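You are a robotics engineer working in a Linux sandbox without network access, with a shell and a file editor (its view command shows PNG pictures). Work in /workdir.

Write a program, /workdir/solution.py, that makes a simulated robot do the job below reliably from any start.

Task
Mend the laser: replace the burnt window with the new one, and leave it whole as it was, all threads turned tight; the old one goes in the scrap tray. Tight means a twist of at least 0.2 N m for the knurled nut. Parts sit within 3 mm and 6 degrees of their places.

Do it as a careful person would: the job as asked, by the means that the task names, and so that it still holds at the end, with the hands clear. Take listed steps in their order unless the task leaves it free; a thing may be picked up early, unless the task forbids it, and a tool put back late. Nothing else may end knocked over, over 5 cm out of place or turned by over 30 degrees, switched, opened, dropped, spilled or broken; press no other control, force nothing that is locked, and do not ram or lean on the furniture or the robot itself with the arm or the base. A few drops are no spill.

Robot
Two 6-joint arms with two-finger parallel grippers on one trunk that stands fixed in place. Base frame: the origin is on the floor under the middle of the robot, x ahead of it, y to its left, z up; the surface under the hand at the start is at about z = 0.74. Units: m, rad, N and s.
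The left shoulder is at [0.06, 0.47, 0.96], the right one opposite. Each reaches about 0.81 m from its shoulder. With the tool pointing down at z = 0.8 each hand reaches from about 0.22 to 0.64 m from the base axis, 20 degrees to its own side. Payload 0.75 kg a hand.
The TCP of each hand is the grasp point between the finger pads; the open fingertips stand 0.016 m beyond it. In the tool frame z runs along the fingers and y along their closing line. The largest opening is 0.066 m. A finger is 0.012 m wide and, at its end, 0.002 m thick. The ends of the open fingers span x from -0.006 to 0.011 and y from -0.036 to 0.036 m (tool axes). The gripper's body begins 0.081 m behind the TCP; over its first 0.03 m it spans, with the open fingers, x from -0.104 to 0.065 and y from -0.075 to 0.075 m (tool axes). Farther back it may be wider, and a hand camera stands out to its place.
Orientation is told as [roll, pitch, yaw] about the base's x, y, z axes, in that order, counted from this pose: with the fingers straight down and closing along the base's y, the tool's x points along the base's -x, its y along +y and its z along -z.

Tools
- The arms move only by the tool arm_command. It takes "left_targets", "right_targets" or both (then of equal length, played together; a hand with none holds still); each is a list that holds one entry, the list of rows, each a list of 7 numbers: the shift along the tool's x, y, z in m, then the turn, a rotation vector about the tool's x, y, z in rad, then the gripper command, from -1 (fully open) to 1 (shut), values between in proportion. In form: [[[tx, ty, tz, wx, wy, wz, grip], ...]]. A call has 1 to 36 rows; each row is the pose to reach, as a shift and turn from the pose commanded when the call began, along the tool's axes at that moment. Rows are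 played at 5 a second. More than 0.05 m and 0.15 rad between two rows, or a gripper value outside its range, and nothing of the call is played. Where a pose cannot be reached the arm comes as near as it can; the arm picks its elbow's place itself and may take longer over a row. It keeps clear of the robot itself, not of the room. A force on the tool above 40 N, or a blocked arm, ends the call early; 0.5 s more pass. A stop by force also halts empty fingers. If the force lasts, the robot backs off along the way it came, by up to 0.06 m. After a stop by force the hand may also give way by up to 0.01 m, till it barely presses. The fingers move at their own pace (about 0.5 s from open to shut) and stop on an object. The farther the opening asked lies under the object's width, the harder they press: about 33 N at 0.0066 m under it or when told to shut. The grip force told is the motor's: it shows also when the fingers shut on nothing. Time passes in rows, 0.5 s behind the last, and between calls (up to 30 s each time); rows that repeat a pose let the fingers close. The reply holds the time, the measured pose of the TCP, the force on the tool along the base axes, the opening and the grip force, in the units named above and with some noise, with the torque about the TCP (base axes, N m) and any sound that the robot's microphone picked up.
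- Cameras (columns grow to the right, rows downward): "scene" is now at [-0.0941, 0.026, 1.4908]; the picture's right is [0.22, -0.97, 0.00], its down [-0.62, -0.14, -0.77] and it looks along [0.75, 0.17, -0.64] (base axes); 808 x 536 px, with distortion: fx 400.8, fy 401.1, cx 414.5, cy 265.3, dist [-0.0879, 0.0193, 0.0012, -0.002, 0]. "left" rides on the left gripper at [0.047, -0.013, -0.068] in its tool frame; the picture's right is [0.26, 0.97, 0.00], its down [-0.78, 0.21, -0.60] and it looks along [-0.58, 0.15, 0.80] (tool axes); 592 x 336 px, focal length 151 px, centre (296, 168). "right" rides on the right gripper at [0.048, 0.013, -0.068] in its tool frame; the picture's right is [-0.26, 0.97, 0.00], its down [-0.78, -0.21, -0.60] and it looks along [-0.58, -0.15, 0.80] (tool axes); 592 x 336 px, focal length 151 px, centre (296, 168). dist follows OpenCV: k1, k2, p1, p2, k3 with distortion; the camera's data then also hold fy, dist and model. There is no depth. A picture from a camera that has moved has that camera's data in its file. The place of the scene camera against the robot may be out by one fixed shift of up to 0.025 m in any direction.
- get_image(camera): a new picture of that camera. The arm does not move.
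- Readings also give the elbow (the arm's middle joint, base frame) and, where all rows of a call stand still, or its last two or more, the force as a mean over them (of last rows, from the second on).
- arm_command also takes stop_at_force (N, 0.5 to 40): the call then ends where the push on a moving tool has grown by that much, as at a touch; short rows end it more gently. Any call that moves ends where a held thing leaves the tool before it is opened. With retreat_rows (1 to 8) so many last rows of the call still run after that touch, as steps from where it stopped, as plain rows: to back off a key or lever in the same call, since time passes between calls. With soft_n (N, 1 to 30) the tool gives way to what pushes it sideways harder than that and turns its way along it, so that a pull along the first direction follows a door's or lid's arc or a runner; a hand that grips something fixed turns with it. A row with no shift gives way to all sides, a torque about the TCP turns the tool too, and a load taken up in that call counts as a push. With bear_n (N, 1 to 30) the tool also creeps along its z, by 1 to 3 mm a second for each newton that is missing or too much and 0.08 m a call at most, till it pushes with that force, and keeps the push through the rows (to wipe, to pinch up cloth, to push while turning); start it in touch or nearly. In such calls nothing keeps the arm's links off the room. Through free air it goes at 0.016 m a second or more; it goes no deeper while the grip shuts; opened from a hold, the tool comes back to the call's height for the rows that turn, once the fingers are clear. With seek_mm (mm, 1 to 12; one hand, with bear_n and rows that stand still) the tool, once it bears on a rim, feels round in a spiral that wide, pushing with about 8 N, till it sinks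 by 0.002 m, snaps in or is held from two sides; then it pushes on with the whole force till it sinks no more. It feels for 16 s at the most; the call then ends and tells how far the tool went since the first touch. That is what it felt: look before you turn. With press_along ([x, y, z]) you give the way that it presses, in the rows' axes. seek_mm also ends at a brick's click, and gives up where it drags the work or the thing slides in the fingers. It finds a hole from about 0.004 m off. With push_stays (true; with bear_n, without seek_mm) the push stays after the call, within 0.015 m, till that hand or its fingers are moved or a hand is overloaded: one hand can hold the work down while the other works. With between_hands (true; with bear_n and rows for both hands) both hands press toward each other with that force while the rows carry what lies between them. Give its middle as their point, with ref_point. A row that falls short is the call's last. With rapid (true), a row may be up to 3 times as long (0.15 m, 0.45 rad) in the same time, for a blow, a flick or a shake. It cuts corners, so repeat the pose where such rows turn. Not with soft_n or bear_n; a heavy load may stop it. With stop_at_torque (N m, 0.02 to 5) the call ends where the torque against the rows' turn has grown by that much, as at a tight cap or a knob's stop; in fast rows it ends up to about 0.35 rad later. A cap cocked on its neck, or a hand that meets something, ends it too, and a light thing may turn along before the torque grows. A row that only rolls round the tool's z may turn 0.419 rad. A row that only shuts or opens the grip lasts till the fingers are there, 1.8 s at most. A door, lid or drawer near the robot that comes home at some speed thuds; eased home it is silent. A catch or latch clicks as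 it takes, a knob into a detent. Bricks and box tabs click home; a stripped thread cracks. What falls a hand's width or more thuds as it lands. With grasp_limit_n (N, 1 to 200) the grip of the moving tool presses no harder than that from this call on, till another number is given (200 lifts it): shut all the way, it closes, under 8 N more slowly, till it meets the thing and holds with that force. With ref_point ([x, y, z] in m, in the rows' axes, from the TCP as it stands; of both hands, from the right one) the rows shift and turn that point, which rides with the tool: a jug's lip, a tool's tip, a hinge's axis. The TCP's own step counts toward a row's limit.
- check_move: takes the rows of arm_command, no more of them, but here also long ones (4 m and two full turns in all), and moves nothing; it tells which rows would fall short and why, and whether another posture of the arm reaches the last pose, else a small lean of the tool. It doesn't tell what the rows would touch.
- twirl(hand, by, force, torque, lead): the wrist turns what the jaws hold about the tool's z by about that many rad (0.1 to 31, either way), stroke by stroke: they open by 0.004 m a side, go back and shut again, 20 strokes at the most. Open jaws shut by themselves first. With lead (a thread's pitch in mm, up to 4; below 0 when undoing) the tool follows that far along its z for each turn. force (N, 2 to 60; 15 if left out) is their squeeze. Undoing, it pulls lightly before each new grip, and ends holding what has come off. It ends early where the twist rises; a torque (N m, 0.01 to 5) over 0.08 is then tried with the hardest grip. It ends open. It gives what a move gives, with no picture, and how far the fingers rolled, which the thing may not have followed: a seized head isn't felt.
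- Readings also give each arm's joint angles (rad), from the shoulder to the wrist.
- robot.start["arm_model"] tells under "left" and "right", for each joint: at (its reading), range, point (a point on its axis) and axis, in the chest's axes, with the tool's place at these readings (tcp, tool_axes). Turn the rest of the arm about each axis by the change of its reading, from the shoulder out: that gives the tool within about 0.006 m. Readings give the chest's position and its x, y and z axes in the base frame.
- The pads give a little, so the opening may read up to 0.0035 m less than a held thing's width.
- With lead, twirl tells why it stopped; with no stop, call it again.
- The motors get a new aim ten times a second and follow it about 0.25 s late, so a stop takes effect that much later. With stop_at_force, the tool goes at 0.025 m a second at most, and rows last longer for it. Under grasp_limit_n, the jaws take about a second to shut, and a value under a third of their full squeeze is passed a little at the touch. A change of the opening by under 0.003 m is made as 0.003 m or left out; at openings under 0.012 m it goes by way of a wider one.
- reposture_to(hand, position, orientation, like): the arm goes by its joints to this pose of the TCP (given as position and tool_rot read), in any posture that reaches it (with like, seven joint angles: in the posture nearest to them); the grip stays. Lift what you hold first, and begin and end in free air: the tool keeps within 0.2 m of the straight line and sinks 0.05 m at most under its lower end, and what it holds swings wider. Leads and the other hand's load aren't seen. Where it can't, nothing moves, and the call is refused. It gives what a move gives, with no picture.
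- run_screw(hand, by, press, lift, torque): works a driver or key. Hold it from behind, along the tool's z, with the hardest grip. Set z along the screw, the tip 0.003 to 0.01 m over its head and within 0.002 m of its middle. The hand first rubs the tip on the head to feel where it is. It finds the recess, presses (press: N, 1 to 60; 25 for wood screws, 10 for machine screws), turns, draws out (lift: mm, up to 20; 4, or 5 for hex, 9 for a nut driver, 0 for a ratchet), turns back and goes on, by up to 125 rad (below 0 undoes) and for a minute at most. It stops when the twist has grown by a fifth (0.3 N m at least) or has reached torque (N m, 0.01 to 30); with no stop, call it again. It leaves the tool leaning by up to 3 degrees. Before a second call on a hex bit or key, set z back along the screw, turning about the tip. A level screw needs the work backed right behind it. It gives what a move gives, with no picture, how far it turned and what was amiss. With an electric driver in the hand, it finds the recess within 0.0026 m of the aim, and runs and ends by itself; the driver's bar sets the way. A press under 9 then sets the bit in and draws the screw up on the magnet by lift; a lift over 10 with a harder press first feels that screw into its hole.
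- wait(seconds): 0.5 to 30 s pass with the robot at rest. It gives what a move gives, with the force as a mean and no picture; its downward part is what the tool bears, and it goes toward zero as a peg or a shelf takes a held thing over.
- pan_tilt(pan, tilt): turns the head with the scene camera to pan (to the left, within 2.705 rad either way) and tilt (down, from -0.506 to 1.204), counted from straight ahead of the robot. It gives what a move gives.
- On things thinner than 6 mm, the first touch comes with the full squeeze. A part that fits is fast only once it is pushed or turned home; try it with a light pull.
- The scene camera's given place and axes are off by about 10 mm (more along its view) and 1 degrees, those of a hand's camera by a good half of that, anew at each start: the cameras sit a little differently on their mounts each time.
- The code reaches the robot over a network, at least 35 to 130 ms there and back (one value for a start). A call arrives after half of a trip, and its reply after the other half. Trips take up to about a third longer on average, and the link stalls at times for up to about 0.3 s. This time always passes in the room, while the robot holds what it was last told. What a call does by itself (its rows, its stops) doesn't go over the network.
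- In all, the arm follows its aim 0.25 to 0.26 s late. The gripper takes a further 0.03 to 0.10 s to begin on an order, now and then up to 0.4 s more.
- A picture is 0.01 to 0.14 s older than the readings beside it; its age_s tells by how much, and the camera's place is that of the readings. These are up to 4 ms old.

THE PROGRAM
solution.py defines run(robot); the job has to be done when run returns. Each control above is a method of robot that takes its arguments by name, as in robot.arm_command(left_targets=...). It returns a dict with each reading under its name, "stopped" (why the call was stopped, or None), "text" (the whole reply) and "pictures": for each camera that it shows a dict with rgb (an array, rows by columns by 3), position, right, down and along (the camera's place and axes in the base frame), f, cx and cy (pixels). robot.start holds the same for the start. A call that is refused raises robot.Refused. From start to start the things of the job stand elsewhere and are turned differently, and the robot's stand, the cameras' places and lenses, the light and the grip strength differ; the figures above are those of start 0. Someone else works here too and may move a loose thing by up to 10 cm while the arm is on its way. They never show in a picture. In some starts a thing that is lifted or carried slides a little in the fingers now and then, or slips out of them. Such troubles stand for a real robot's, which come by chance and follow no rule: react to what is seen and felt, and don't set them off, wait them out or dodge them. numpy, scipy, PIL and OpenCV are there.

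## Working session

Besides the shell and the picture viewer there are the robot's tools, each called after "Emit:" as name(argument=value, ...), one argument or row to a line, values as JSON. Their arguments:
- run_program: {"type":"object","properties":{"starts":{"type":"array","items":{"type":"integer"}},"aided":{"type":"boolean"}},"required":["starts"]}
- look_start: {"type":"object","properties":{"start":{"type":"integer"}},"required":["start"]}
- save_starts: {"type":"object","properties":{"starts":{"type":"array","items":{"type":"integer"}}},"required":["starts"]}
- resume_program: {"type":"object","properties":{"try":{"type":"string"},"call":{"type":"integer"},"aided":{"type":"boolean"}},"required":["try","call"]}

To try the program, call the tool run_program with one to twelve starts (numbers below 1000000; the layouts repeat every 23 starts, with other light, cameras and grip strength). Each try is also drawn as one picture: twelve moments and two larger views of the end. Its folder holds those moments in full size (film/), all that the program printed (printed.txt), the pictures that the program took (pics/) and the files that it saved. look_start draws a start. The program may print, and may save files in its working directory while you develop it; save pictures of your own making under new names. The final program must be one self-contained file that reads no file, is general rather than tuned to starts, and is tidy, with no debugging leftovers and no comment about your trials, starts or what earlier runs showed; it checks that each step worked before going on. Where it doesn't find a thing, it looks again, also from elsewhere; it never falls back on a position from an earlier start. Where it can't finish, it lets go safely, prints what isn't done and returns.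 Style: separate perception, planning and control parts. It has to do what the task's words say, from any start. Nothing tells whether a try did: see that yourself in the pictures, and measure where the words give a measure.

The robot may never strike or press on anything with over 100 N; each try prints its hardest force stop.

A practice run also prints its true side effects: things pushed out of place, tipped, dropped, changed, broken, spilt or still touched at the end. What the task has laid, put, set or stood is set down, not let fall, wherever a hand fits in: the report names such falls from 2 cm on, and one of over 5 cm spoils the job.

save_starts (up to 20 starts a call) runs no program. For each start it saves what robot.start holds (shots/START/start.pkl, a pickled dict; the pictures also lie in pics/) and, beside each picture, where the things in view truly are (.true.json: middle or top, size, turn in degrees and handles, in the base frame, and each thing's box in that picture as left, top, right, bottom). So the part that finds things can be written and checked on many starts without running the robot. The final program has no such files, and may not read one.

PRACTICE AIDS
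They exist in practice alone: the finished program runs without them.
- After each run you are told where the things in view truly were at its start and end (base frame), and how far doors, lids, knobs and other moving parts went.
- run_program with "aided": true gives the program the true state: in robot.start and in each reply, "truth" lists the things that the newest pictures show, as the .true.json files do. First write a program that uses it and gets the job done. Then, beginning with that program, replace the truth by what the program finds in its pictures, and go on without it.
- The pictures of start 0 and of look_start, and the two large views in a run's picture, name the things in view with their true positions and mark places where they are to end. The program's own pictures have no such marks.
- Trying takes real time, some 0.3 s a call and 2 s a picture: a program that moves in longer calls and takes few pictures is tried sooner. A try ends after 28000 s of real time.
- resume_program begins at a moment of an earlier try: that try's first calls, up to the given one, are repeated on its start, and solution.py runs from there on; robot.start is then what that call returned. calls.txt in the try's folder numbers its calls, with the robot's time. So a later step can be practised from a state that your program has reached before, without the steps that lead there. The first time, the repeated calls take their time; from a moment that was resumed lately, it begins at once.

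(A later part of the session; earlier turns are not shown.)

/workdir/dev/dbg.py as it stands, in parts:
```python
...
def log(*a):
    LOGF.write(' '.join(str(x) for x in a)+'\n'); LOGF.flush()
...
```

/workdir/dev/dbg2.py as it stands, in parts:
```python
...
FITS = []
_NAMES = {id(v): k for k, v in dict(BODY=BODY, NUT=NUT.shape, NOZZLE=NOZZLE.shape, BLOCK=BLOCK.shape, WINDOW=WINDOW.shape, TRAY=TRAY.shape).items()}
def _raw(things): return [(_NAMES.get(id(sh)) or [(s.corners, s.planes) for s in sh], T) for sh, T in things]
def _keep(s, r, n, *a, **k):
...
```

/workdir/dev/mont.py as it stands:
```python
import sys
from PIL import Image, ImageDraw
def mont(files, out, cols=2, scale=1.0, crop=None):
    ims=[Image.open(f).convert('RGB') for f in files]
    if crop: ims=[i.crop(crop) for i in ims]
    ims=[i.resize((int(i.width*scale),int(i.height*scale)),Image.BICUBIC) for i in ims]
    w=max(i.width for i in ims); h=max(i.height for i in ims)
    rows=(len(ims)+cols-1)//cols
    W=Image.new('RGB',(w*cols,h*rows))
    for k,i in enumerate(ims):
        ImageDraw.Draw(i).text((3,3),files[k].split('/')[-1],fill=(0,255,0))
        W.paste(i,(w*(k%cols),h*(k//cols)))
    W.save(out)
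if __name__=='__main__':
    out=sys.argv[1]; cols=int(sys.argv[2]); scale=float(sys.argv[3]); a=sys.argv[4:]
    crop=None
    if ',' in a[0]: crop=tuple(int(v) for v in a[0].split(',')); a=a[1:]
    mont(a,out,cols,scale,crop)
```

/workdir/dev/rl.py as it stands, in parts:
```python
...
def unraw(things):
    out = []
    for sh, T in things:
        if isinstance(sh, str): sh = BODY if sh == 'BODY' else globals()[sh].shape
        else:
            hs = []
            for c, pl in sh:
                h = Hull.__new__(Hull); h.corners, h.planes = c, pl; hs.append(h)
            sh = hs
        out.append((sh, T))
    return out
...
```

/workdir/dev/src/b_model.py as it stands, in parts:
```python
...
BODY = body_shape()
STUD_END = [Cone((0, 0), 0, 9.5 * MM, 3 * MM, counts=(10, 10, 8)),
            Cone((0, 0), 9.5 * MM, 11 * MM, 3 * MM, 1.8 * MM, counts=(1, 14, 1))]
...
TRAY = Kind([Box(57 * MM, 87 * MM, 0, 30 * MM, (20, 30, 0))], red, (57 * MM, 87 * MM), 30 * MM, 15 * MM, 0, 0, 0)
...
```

```bash
cd /workdir; python3 - <<'E'
s=open('/workdir/dev/dbg2.py').read()
s=s.replace("TRAY=TRAY.shape).items()","TRAY=TRAY.shape, STUD_END=STUD_END).items()").replace("[(s.corners, s.planes) for s in sh]","[(s.corners, s.planes) for s in sh if hasattr(s, 'planes')]")
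open('/workdir/dev/dbg2.py','w').write(s)
s=open('/workdir/dev/rl.py').read()
s=s.replace("sh = BODY if sh == 'BODY' else globals()[sh].shape","sh = getattr(globals()[sh], 'shape', globals()[sh])")
open('/workdir/dev/rl.py','w').write(s)
E
cat > dev/tr.sh <<'E'
#!/bin/bash
# tr.sh run k before [after]: log lines around the k-th TROUBLE
f=/workdir/runs/$1/log.txt; n=$(grep -n "TROUBLE" $f | sed -n "$2p" | cut -d: -f1)
sed -n "$((n-$3)),$((n+${4:-0}))p" $f | grep -v "^PRINT" | sed -E 's/ +/ /g; s/\[ /[/g; s/ T\[[^]]*\]//; s/ gf[0-9.]+//' | cut -c1-${W:-210}
E
chmod +x dev/tr.sh; dev/tr.sh 041_start118 1 40 45
```

```text
 touch -0.6 2
#357 t691 arm l 2r [0. 0. 0.] g-0.77 p[346.6 144.7 761.8] r[3.5 16.5 91.8] F[-1.9 1.6 2. ] w58.5 
#358 t694 arm l 13r [10.3 6.3 -45.5] g-0.77 p[342.1 149.2 805.4] r[4.6 15.5 92.3] F[3.5 -1.8 -2.5] w58.5 
#359 image left
 fit 0.88 98 [0.5 -0.2 0.2] [-0. 0.9 -0.5]
 found [346.7 138.2 739.5] [0.5 -0.2 0.2] [('air ', [343.0, 133.0, 747.0], -90.0, 0)]
= lay left done in 15
#360 t695 arm l 1r [0. 0. 0.] g-0.77 p[341.8 149.1 805.4] r[4.5 15.4 92.2] F[2.1 -1. -1.8] w58.5 
== STEP put the burnt window into the scrap tray t=695 real=540
#361 t696 arm l 2r [0. 0. 0.] g-1.00 p[341.6 149.1 805.5] r[4.6 15.4 92.2] F[0.1 -0.6 -2. ] w66.1 
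#362 t699 arm l 10r [6.9 1. -22.7] g-1.00 p[342. 150.2 828.2] r[4.5 15.4 91.8] F[-2.2 1.8 -2.6] w66.1 
#363 t702 arm l 12r [25.3 6.1 -85.5] g-1.00 p[343.2 148.2 917.5] r[4.4 15.5 91.7] F[-0.1 -0.3 -1.5] w66.1 
#364 t707 arm l 18r [121.4 -99.2 27.2] g-1.00 p[445.7 25.5 913.5] r[4.7 13.9 91.9] F[2.6 -1.1 -1. ] w66.1 
#365 image left
 fit 0.77 402 [-0.1 0.4 -0.4] [-0.7 1. -0.2]
 sight True twist [0.2 -4.2 -0.4] offset [1.2 -0.7 -0.9]
#366 t710 arm l 12r [-15.2 -3.8 53.8] g-1.00 p[445.9 24.5 862.4] r[4.2 14.8 90.9] F[-5.1 5.4 0.1] w66.1 
 settle True 0 [0.3 1.3 0.1] [0.2 0.1 0.2] st 0.569
#367 image left
 fit 0.73 328 [-0. -0.1 0.2] [0.8 -0.9 0.2]
 sight True twist [0.3 -4.1 -0.6] offset [0.4 0.2 -1. ]
#368 t714 arm l 11r [-4.1 -1.1 21.4] g-1.00 p[446.7 24. 839.8] r[4.1 14.6 91.2] F[8. -8.5 0.3] w66.1 
 settle True 0 [0.2 0.9 0.9] [0. 0.1 0.1] st 0.567
#369 t715 arm l 2r [0. 0. 0.] g1.00 p[446.4 23.9 840. ] r[4.3 14.7 91.3] F[-7.2 5.9 0.2] w43.4 
 grip 43.4 [0.5 1. 0.7] 2
#370 image left
 fit 0.72 101 [0.4 -0.1 0.3] [0.2 -0.3 0.2]
 held [447. 17.4 820.2] [0.4 -0. -0.1] in [1.7 -0.2 19.9] [('new ', [291.0, -35.0, 746.0], 90.0, 0), ('burn', [442.0, 10.0, 827.0], -90.0, 0)]
#371 t718 arm l 10r [5.2 -1.7 -16.2] g1.00 p[446.3 24.2 848.1] r[4.7 14.9 91. ] F[-11.4 10.1 -5.3] w43.4 
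#372 t720 arm l 10r [2.6 1. -11.1] g1.00 p[446.2 24.5 856. ] r[4.4 15.1 91.3] F[17.8 -16.8 -2.8] w43.4 
#373 t723 arm l 11r [3.5 0.3 -11.1] g1.00 p[446.2 24.6 868.2] r[4.4 15. 91.2] F[1.4 -2.2 -4. ] w43.4 
#374 t725 arm l 7r [2.9 0.3 -10.4] g1.00 p[446.4 24.7 876.4] r[4.8 14.7 91.2] F[-3.6 2.2 -8.7] w43.4 
#375 t728 arm l 11r [3.5 1.2 -9.9] g1.00 p[448.1 24. 891.3] r[4. 15.4 91.4] F[16.6 -16. 0.8] w43.4 
#376 t730 arm l 7r [2.9 1.3 -8.7] g1.00 p[445.9 24.4 896.2] r[4.4 15. 91.2] F[-3.7 4.2 -6.7] w43.4 
#377 image left
 fit 0.81 101 [-0.2 -0.2 0.3] [-0.2 0.1 -0.2]
 held [446.2 17.9 876.2] [-0.1 -0.1 0. ] in [1.6 -0. 20. ] [('new ', [291.0, -35.0, 746.0], 90.0, 0), ('burn', [442.0, 10.0, 883.0], -90.0, 0)]
= lift_off left done in 17
#378 t731 arm l 1r [3.4 -0.6 -14.9] g1.00 p[446.5 23.9 910.9] r[4.6 14.8 91.1] F[-7.7 6.8 -7.5] w43.4 
#379 t734 arm l 12r [2.8 39.6 -125.9] g1.00 p[437.4 35.5 975.8] r[4.2 15.3 91.2] F[-8. 7.3 -4.6] w0.0 stopped in row 5 (left hand): the held thing left the tool; the commanded pose is now the measured one 
!! TROUBLE in lay_in_tray: it slipped out of the fingers
#380 t735 arm l 2r [0. 0. 0.] g-1.00 p[436.7 35.7 976.3] r[4.4 15.2 91.1] F[-15. 15.4 -8.2] w66.1 
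#381 t736 arm r 2r [0. 0. 0.] g-1.00 p[287.6 -431. 1056. ] r[-2.2 0.2 2.6] F[-3.1 -1.4 -1.9] w66.1 
#382 t739 arm l 10r [3.2 -13.5 38.7] g-1.00 p[448.9 22.4 933.4] r[2.8 15.8 90.8] F[-1.6 2.2 -1.7] w66.1 
#383 image left
 fit 0.79 298 [0.3 -0.2 -0.3] [-0.2 -0.4 -0.3]
 sight True twist [-0. -3.9 -0.3] offset [0.6 0.5 -0.7]
 fit 0.65 114 [-0.1 0.2 0.1] [1. -1.4 7.1]
 seated False
#384 t742 arm l 12r [-0.7 39.9 -127. ] g-1.00 p[414. 58.2 1058.8] r[3.2 15.7 91.3] F[5.8 -5.6 3.7] w66.1 
#385 t745 arm l 10r [-34.2 -9.6 138.2] g-1.00 p[417.8 52.3 928.5] r[2.2 16.8 91.1] F[4.5 -3.4 4.3] w66.1 
#386 t750 arm l 20r [-273.2 114.5 -201. ] g-1.00 p[306.8 370. 1039.8] r[-3.2 3. 12.2] F[9.8 -3.6 4. ] w66.1 
#387 t752 arm l 6r [5.9 50.3 -14.9] g-1.00 p[288.4 420.9 1057.2] r[-1.5 2.2 0.2] F[4.1 -1.6 6. ] w66.1 
#388 image scene
 fit 0.61 128 [0. 0.3 -0.4] [-7.3 0.3 -1. ]
= search scrap tray [451.7 294.3 740. ] [0. 0. -0.4] [('scra', [448.0, 280.0, 755.0], -90.0, 0)]
#389 image scene
 fit 0.49 137 [-0. 0. -2.2] [3.9 -0.3 -0.5]
 fit 0.36 101 [0. -0. -1.2] [1. -2.1 -0.1]
#390 t760 arm l 21r [-69.6 -304.2 31.5] g-1.00 p[356.4 117.8 1016.3] r[2.6 2.8 40.9] F[-8.6 9. -7.7] w66.1 
#391 image left
 fit 0.75 78 [0. 0. -1.8] [1.9 5.6 0.5]
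= search burnt window [361.1 -14.8 740. ] [-0. -0. -151.8] [('new ', [291.0, -35.0, 746.0], 90.0, 0), ('burn', [356.0, -22.0, 760.0], -62.0, 22)]
#392 t762 arm l 2r [0. 0. 0.] g-0.92 p[356.7 117.4 1017.2] r[2.5 2.8 40.9] F[-5.7 6.7 -5.6] w66.1 
#393 t767 arm l 21r [81.1 -102.4 99.7] g-0.92 p[356.9 -14.2 918.7] r[-3.6 -24. -60.4] F[4.5 -5.2 1.5] w66.1 
#394 t770 arm l 10r [31.6 6.9 69.8] g-0.92 p[359.2 -13.9 844.4] r[-3.4 -24.3 -60.4] F[0.9 -2. 0.3] w66.1 
#395 image left
 fit 0.53 86 [-2.7 1.1 0.6] [-6.4 0.9 4.8]
!! TROUBLE in _find: the burnt window is not where it was
#396 t771 arm l 2r [0. 0. 0.] g-1.00 p[359.2 -13.7 844.2] r[-3.4 -24.3 -60.4] F[0.3 -1.4 0.4] w66.1 
#397 t774 arm l 10r [-12.4 -0.3 -26.1] g-1.00 p[358.6 -10.1 862.8] r[-3.4 -23.2 -59.7] F[-1.4 1. -3.5] w66.1 
#398 t776 arm l 9r [-21.5 -3.3 -48. ] g-1.00 p[358.3 -11.2 916.4] r[-3.6 -23.5 -59.8] F[-2.4 3.4 -2.5] w66.1 
#399 t777 arm r 2r [0. 0. 0.] g-1.00 p[287.8 -431. 1056.2] r[-2.3 0.3 2.6] F[0.2 -0.3 -0.4] w66.1 
#400 t784 arm l 28r [-11.9 93.9 -2.3] g-1.00 p[445.5 23.6 921.9] r[4.2 14.4 90.8] F[-15.5 15.2 -4.9] w66.1 
#401 image left
 fit 0.78 298 [-0. -0.1 0.1] [0.1 -0.1 0.1]
 sight True twist [-0. -3.8 -0.4] offset [0.5 0.7 -0.8]
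 fit 0.60 114 [0.1 0.2 0. ] [0.8 -1. 6.1]
 seated False
#402 t787 arm l 13r [-1.4 41.9 -131.3] g-1.00 p[414.7 58.4 1049.8] r[3.9 14.4 91.1] F[6.5 -5. 2.8] w66.1 
#403 t790 arm l 10r [-30.5 -8.8 134.7] g-1.00 p[415.6 52.5 925.1] r[3.1 15.3 90.3] F[4.1 -3. 5.2] w66.1 
#404 t795 arm l 21r [-276.6 120.2 -191.7] g-1.00 p[306.7 369. 1035.9] r[-2.7 3.2 12.2] F[9.9 -3.6 3. ] w66.1 
#405 t797 arm l 6r [6. 50.3 -15. ] g-1.00 p[288.2 419.7 1055.3] r[-1.5 2.4 0. ] F[1.1 -1.5 5.1] w66.1 
#406 image scene
```

```bash
cd /workdir; W=190; export W; dev/tr.sh 041_start132 2 14 12; echo; echo ------; dev/tr.sh 041_start132 3 12 14; echo -----; dev/tr.sh 041_start132 4 10 14
```

```text
 sight True twist [1.9 -3.5 2.5] offset [-1.2 -0.1 -2.5]
#326 t646 arm l 8r [-6.5 -1.7 22.8] g-1.00 p[449.5 23.5 859.7] r[3. 16.9 89.9] F[7.3 -6.7 2.2] w65.7 
#327 t647 arm l 1r [-1.2 -0.2 0.9] g-1.00 p[448.7 25.5 853.8] r[3. 16.6 90. ] F[10.5 -9.9 1. ] w65.7 
 settle True 1 [-0.5 -0.5 0.9] [0.4 0.7 -0. ] st 0.563
#328 t648 arm l 2r [0. 0. 0.] g1.00 p[448.7 25.7 853.3] r[2.9 16.6 90.1] F[14.6 -14. 2.7] w43.4 
 grip 43.4 [-0.5 -0.7 1.4] 3
#329 image left
 fit 0.80 81 [1. 0. 0.3] [0. -0.1 -0.4]
 held [448. 17.4 832.6] [1. -0.7 2.1] in [3.3 -0. 19.7] [('air ', [443.0, 10.0, 840.0], -90.0, 0)]
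#330 t651 arm l 9r [3.6 0.9 -14.1] g1.00 p[447.8 26.5 862.9] r[3.7 17.4 90.1] F[14.3 -12.5 -1.4] w43.4 
#331 t653 arm l 7r [3.8 -1.4 -11.6] g1.00 p[447.5 26.3 871.2] r[4. 16.9 90.1] F[-5.7 5. -6.4] w43.4 
#332 t656 arm l 10r [4.6 1.5 -10. ] g1.00 p[447.8 25.5 882.8] r[3.9 17.6 90.2] F[9.5 -8.3 -1. ] w43.4 
#333 t658 arm l 7r [1.8 -0.1 -10. ] g1.00 p[448.1 26.6 890.7] r[4. 17. 90.] F[-4.5 3.3 -6.5] w43.4 
#334 t660 arm l 10r [4.8 1.4 -10.2] g1.00 p[448. 25.3 911.1] r[3.5 18. 90. ] F[-12.1 11.4 -4.1] w0.0 stopped in row 9 (left hand): the held thing left the tool; the commanded pose is now the
!! TROUBLE in lift_off: it slipped out of the fingers
#335 t662 arm l 2r [0. 0. 0.] g-1.00 p[448.3 25.6 911. ] r[3.4 17.9 89.9] F[-4.5 4.2 -0.4] w66.0 
#336 t662 arm l 2r [9.6 2.3 -22. ] g-1.00 p[447.2 24.6 920.5] r[3.9 17.9 90.1] F[-2.7 2.4 -4.8] w66.0 
#337 t664 arm r 2r [0. 0. 0.] g-1.00 p[282.2 -429.9 1054.9] r[0. 0.3 -1.5] F[-0.7 -0.3 -1.1] w66.0 
#338 image left
 fit 0.83 226 [-0.2 -0.1 -0.4] [-0.1 0.6 -1. ]
 sight True twist [2.1 -3.4 2.9] offset [-1. -0.7 -1.6]
 fit 0.83 98 [0.2 -0.1 0. ] [-0.2 -0.7 -0.2]
 seated True
#339 t665 arm l 2r [0. 0. 0.] g-1.00 p[447.2 24. 922. ] r[3.8 18. 90. ] F[-1.9 2.1 -5. ] w66.0 
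#340 image left
 fit 0.84 330 [0.3 -0.2 -0. ] [-0.4 -1.7 0.8]

------
#382 t740 arm l 10r [4.6 -0.2 -15. ] g1.00 p[449.4 24.9 854.9] r[3.9 16.2 89.9] F[-3.8 2.6 -4.9] w43.3 
#383 t743 arm l 10r [3.2 2.2 -10.1] g1.00 p[448.3 24.3 866.3] r[3.8 16.4 90.2] F[-2.3 2.4 -4.8] w43.3 
#384 t745 arm l 7r [1.3 -0.3 -9.5] g1.00 p[447.4 25.8 871.9] r[4.4 15.9 90.2] F[0.9 -2.8 -4.9] w43.3 
#385 t747 arm l 10r [4.1 1.3 -10. ] g1.00 p[447.6 25.4 884.7] r[4. 16. 90.3] F[-4.7 3.9 -5.7] w43.3 
#386 t749 arm l 7r [1.7 -0.1 -10. ] g1.00 p[448.3 25.1 895.6] r[4.1 16. 90.1] F[-7.3 5.9 -5.5] w43.3 
#387 t752 arm l 10r [3.3 1.5 -9.4] g1.00 p[447.3 26.2 905.1] r[4. 16. 90.3] F[-0.6 1.4 -5.7] w43.3 
#388 image left
 fit 0.86 99 [-0.2 -0.1 0.2] [-0.2 0. -0.1]
 held [446. 19. 880.5] [0.1 0.1 2. ] in [2.1 0. 22.8] [('new ', [298.0, 9.0, 746.0], -1.0, 0), ('burn', [442.0, 12.0, 887.0], -89.0, 0)]
= lift_off left done in 20
#389 t753 arm l 1r [3.7 0.9 -13. ] g1.00 p[446.9 26.4 912.6] r[4.3 15.8 90.2] F[-3.1 3. -6.9] w43.3 
#390 t756 arm l 13r [5.2 36.7 -118.8] g1.00 p[430.6 42.1 1003.1] r[3.7 16.5 90.3] F[-6.9 5.8 -3.3] w0.0 stopped in row 7 (left hand): the held thing left the tool; the commanded pose is now 
!! TROUBLE in lay_in_tray: it slipped out of the fingers
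#391 t757 arm l 2r [0. 0. 0.] g-1.00 p[430.7 42.2 1004.1] r[3.7 16.5 90.2] F[-8.7 8.9 -5.2] w66.0 
#392 t758 arm r 2r [0. 0. 0.] g-1.00 p[282.3 -429.9 1054.7] r[0. 0.4 -1.5] F[0.2 -0.4 0.8] w66.0 
#393 t760 arm l 9r [-2.9 -23.2 73.2] g-1.00 p[448.1 24.5 924.9] r[3.5 16.4 89.8] F[-5.4 5.2 -2.6] w66.0 
#394 image left
 fit 0.86 306 [0. -0.1 -0.4] [-0.7 -0.1 0. ]
 sight True twist [1.8 -3.5 2.9] offset [-0.8 0.5 -3.1]
 fit 0.59 116 [0.1 0.1 -0. ] [0.3 -1.2 4.2]
 seated False
#395 t764 arm l 12r [2.9 38. -119.5] g-1.00 p[418.6 55.6 1043. ] r[3.7 15.9 90.4] F[-8.2 7.8 -7.7] w66.0 
#396 t766 arm l 10r [-33. -7.3 124.2] g-1.00 p[419.9 51.9 925.8] r[2.8 16.6 89.9] F[4.3 -4.1 2.9] w66.0 
#397 t771 arm l 21r [-271.1 126.8 -199.7] g-1.00 p[305.2 370.7 1039.8] r[-4.2 3.3 9.4] F[9.4 -3.8 2.9] w66.0 
#398 t773 arm l 6r [8.9 49.8 -16. ] g-1.00 p[287. 421. 1056.2] r[-3.1 2.2 -3.1] F[2. -0.5 2.9] w66.0 
#399 image scene
-----
#433 image left
 fit 0.89 114 [1.1 0.2 2.8] [-14. -1.4 -3.1]
 found [303.8 27. 735.1] [0.7 -1.3 -87.2] [('new ', [298.0, 9.0, 746.0], -1.0, 0), ('burn', [451.0, 279.0, 750.0], -91.0, 0)]
#434 t846 arm l 12r [-15. -15.3 51.5] g-0.92 p[299.1 26.3 789.7] r[2.3 12.7 -179.7] F[2. -1. -0.3] w63.3 
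 settle True 0 [-2.4 -0. -2.1] [0. 0.6 0.1] st 0.478
#435 image left
 fit 0.89 114 [-0. 1.3 0.7] [0.4 2.5 -0.6]
 found [306.3 26.7 734.6] [1.7 -0.3 -86.5] [('new ', [298.0, 9.0, 746.0], -1.0, 0), ('burn', [451.0, 279.0, 750.0], -91.0, 0)]
#436 t850 arm l 14r [-3.4 2.4 29.5] g-0.92 p[300.5 21.9 766.2] r[1.2 12.7 179.4] F[-4.4 11.3 11.9] w63.3 
#437 t851 arm l 4r [-2.6 -4.9 6. ] g-0.92 p[300.6 21.9 766.4] r[1.2 12.7 179.4] F[-2.9 7.3 14.3] w63.3 ["left hand out of reach, approached as far as the arm can: row 1 (row 1: the arm would
!! TROUBLE in settle: the left arm did not get through
#438 t852 arm l 2r [0. 0. 0.] g-1.00 p[300.5 22. 766.2] r[1.2 12.6 179.5] F[-2.8 7.9 15. ] w66.0 
#439 t855 arm l 10r [4.7 -0.6 -21.9] g-1.00 p[300.1 29.4 770.2] r[0. 11.8 -178.7] F[3.2 -9. -2.5] w66.0 
#440 t858 arm l 13r [27.6 4. -133. ] g-1.00 p[299. 26.9 907.1] r[0.2 11.9 -179.3] F[-4. 8.2 -5.1] w66.0 
#441 t859 arm r 2r [0. 0. 0.] g-1.00 p[282.3 -429.9 1054.6] r[0. 0.4 -1.5] F[-0.2 -0.4 -0.6] w66.0 
#442 t860 arm l 5r [1.9 1. -4.9] g-1.00 p[299.1 25.7 913.2] r[0.7 12.5 -179.5] F[-2.3 6.1 -2.1] w66.0 
#443 t866 arm l 23r [6. -319.2 -120.2] g-1.00 p[280.9 344.1 1026.5] r[-1.8 -2. -36.5] F[8.4 -4.4 0.5] w66.0 
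#444 t868 arm l 9r [44.4 59.8 -24.4] g-1.00 p[275.2 421.2 1050.5] r[-2.8 2.8 -1.6] F[-5.6 -0.3 -3.3] w66.0 
#445 image scene
 fit 0.69 150 [0. -0.2 2.1] [-10. -0.7 -0.4]
= search scrap tray [440. 293.3 740. ] [0. 0. 2.1] [('scra', [447.0, 280.0, 755.0], -90.0, 0)]
#446 image scene
 fit 0.92 162 [0.1 -0. 1. ] [0.1 -0.3 0.2]
= search new window [302.7 11.9 740. ] [0. 0. -89.] [('new ', [298.0, 9.0, 746.0], -1.0, 0), ('burn', [451.0, 279.0, 750.0], -91.0, 0)]
```

```bash
cd /workdir; f=$(ls runs/041_start118/pics/*scene.png | tail -1); g=$(ls runs/041_start132/pics/*scene.png | tail -1); python3 dev/mont.py /tmp/a.png 2 2 230,160,630,400 $f $g
```

```text
(no output)
```

View /tmp/a.png

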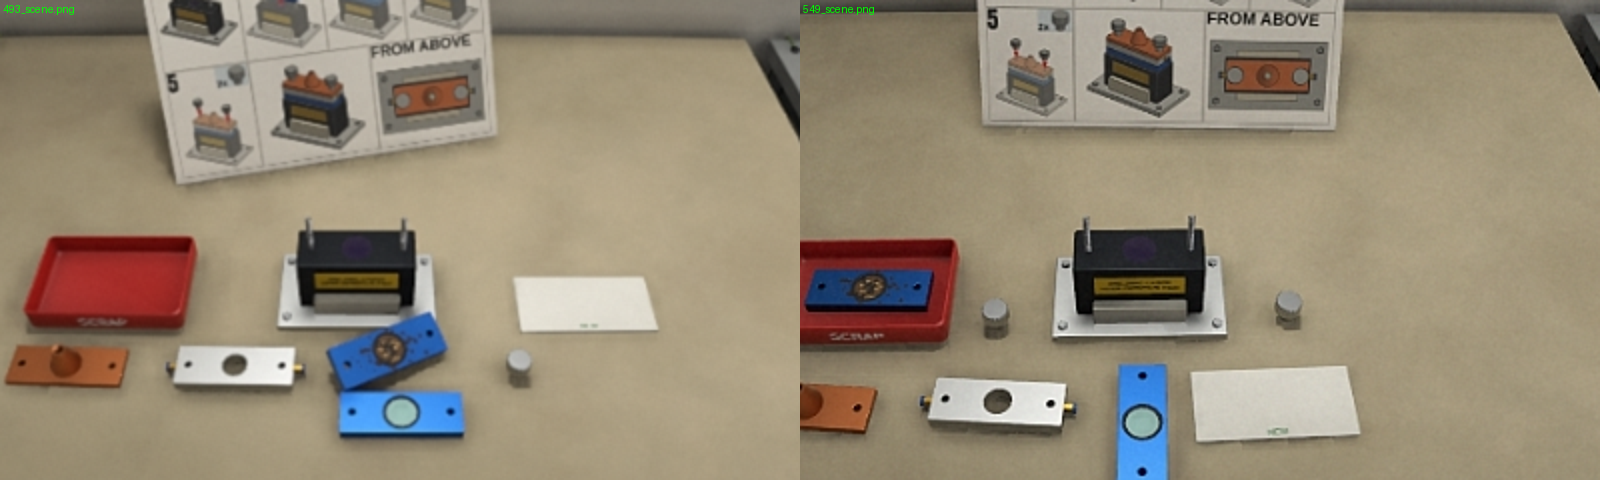

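```bash
cd /workdir; grep -h "out of reach" runs/041*/log.txt | cut -c1-520; echo; W=220 dev/tr.sh 041_start132 1 6 3; grep -n "TROUBLE\|STEP" runs/041_start132/log.txt | head -8; grep "row .*force\|N)" runs/041_start132/log.txt | cut -c1-330; grep -B8 "TROUBLE" runs/041_start132/log.txt | grep -B8 "in lift_off: the left\|in lay: the left" | cut -c1-220
```

```text
#437 t851 arm l 4r [-2.6 -4.9  6. ] g-0.92  p[300.6  21.9 766.4] r[  1.2  12.7 179.4] F[-2.9  7.3 14.3] T[-24. 148. -81.] w63.3 gf0.1  ["left hand out of reach, approached as far as the arm can: row 1 (row 1: the arm would meet the robot's body; short by 0.009 m and 0.017 rad)"]
#455 t890 arm l 4r [-2.  -5.3  5.4] g-0.92  p[301.2  18.3 766.6] r[   1.7   12.7 -179.4] F[-1.8  3.6 11.7] T[ -6. 105. -24.] w66.0 gf0.1  ["left hand out of reach, approached as far as the arm can: row 1 (row 1: the arm would meet the robot's body; short by 0.009 m and 0.017 rad)"]

#304 t606 arm l 5r [-4.8 0.6 20.9] g1.00 p[326.6 326.1 772.2] r[3.6 15.8 87.9] F[-1.5 0.4 -4.4] w43.8 
 settle True 0 [-0.7 1.7 -2.5] [0.1 0.1 0.3] st 0.295
#305 t609 arm l 11r [-5.2 -0.7 13.3] g1.00 p[327.6 326.5 760.7] r[3.4 16. 87.7] F[-7.9 0.5 1. ] w43.9 
#306 t610 arm l 4r [-0.6 -0. 3. ] g1.00 p[328.9 326.2 760.5] r[3.1 16.2 87.8] F[-10.8 3.9 14.4] w43.9 
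 touch 0.8 2
#307 t611 arm l 2r [0. 0. 0.] g-0.77 p[325.8 326.4 761. ] r[3.6 16. 87.8] F[-0.3 0.1 -0.1] w48.4 stopped in row 1 (left hand): the force on the tool passed its limit at 46 N (the readings are from after the stop); the co
!! TROUBLE in lay: the left arm did not get through
#308 t612 arm l 2r [0. 0. 0.] g-1.00 p[326.2 326. 761.2] r[3.5 16.3 87.6] F[-3. 1.4 3.1] w65.7 
#309 t615 arm l 11r [8.4 0.4 -25.8] g-1.00 p[325.6 325.9 786.6] r[3.5 16.2 88.1] F[-5.6 1. -0.4] w65.7 
61:== STEP lay the new window ready t=98 real=71
113:== STEP take off the left nut t=191 real=157
238:== STEP take off the right nut t=345 real=292
390:== STEP take off the nozzle t=551 real=458
437:!! TROUBLE in lay: the left arm did not get through
451:== STEP take off the air jet block t=628 real=528
480:!! TROUBLE in lift_off: it slipped out of the fingers
539:== STEP put the burnt window into the scrap tray t=715 real=593
#307 t611 arm l 2r [0. 0. 0.] g-0.77  p[325.8 326.4 761. ] r[ 3.6 16.  87.8] F[-0.3  0.1 -0.1] T[ 1.  5. -5.] w48.4 gf0.3 stopped in row 1 (left hand): the force on the tool passed its limit at 46 N (the readings are from after the stop); the commanded pose is now the measured one 
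   fit 0.79 150 [-0.3  0.2 -0. ] [ 0.  -0.  -0.2]
  held [328.5 320.1 772.7] [-0.5 -0.4  0.3] in [ 3.7  0.  18.1] [('copp', [325.0, 318.0, 789.0], -94.0, 1)]
#304 t606 arm l 5r [-4.8  0.6 20.9] g1.00  p[326.6 326.1 772.2] r[ 3.6 15.8 87.9] F[-1.5  0.4 -4.4] T[  0.  27. -11.] w43.8 gf33.2  
  settle True 0 [-0.7  1.7 -2.5] [0.1 0.1 0.3] st 0.295
#305 t609 arm l 11r [-5.2 -0.7 13.3] g1.00  p[327.6 326.5 760.7] r[ 3.4 16.  87.7] F[-7.9  0.5  1. ] T[10. -3. -2.] w43.9 gf33.6  
#306 t610 arm l 4r [-0.6 -0.   3. ] g1.00  p[328.9 326.2 760.5] r[ 3.1 16.2 87.8] F[-10.8   3.9  14.4] T[ -3. -36.  18.] w43.9 gf33.1  
  touch 0.8 2
#307 t611 arm l 2r [0. 0. 0.] g-0.77  p[325.8 326.4 761. ] r[ 3.6 16.  87.8] F[-0.3  0.1 -0.1] T[ 1.  5. -5.] w48.4 gf0.3 stopped in row 1 (left hand): the force on the tool passed its limit at 46 N (the readings are fro
!! TROUBLE in lay: the left arm did not get through
```

```bash
cd /workdir; wc -l dev/src/*.py; ls runs | tail -20
```

```text
  207 dev/src/a_geom.py
  113 dev/src/b_model.py
  214 dev/src/c_view.py
  161 dev/src/d_survey.py
  133 dev/src/e_chain.py
  175 dev/src/e_plan.py
  195 dev/src/f_arm.py
  425 dev/src/g_hand.py
  222 dev/src/h_job.py
 1845 total
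034_start63
034_start64
034_start65
034_start66
034_start67
034_start68
035_start0
036_start0
036_start5
037_start0
037_start5
038_start5
039_start5
040_start5
041_start118
041_start121
041_start123
041_start124
041_start129
041_start132
```

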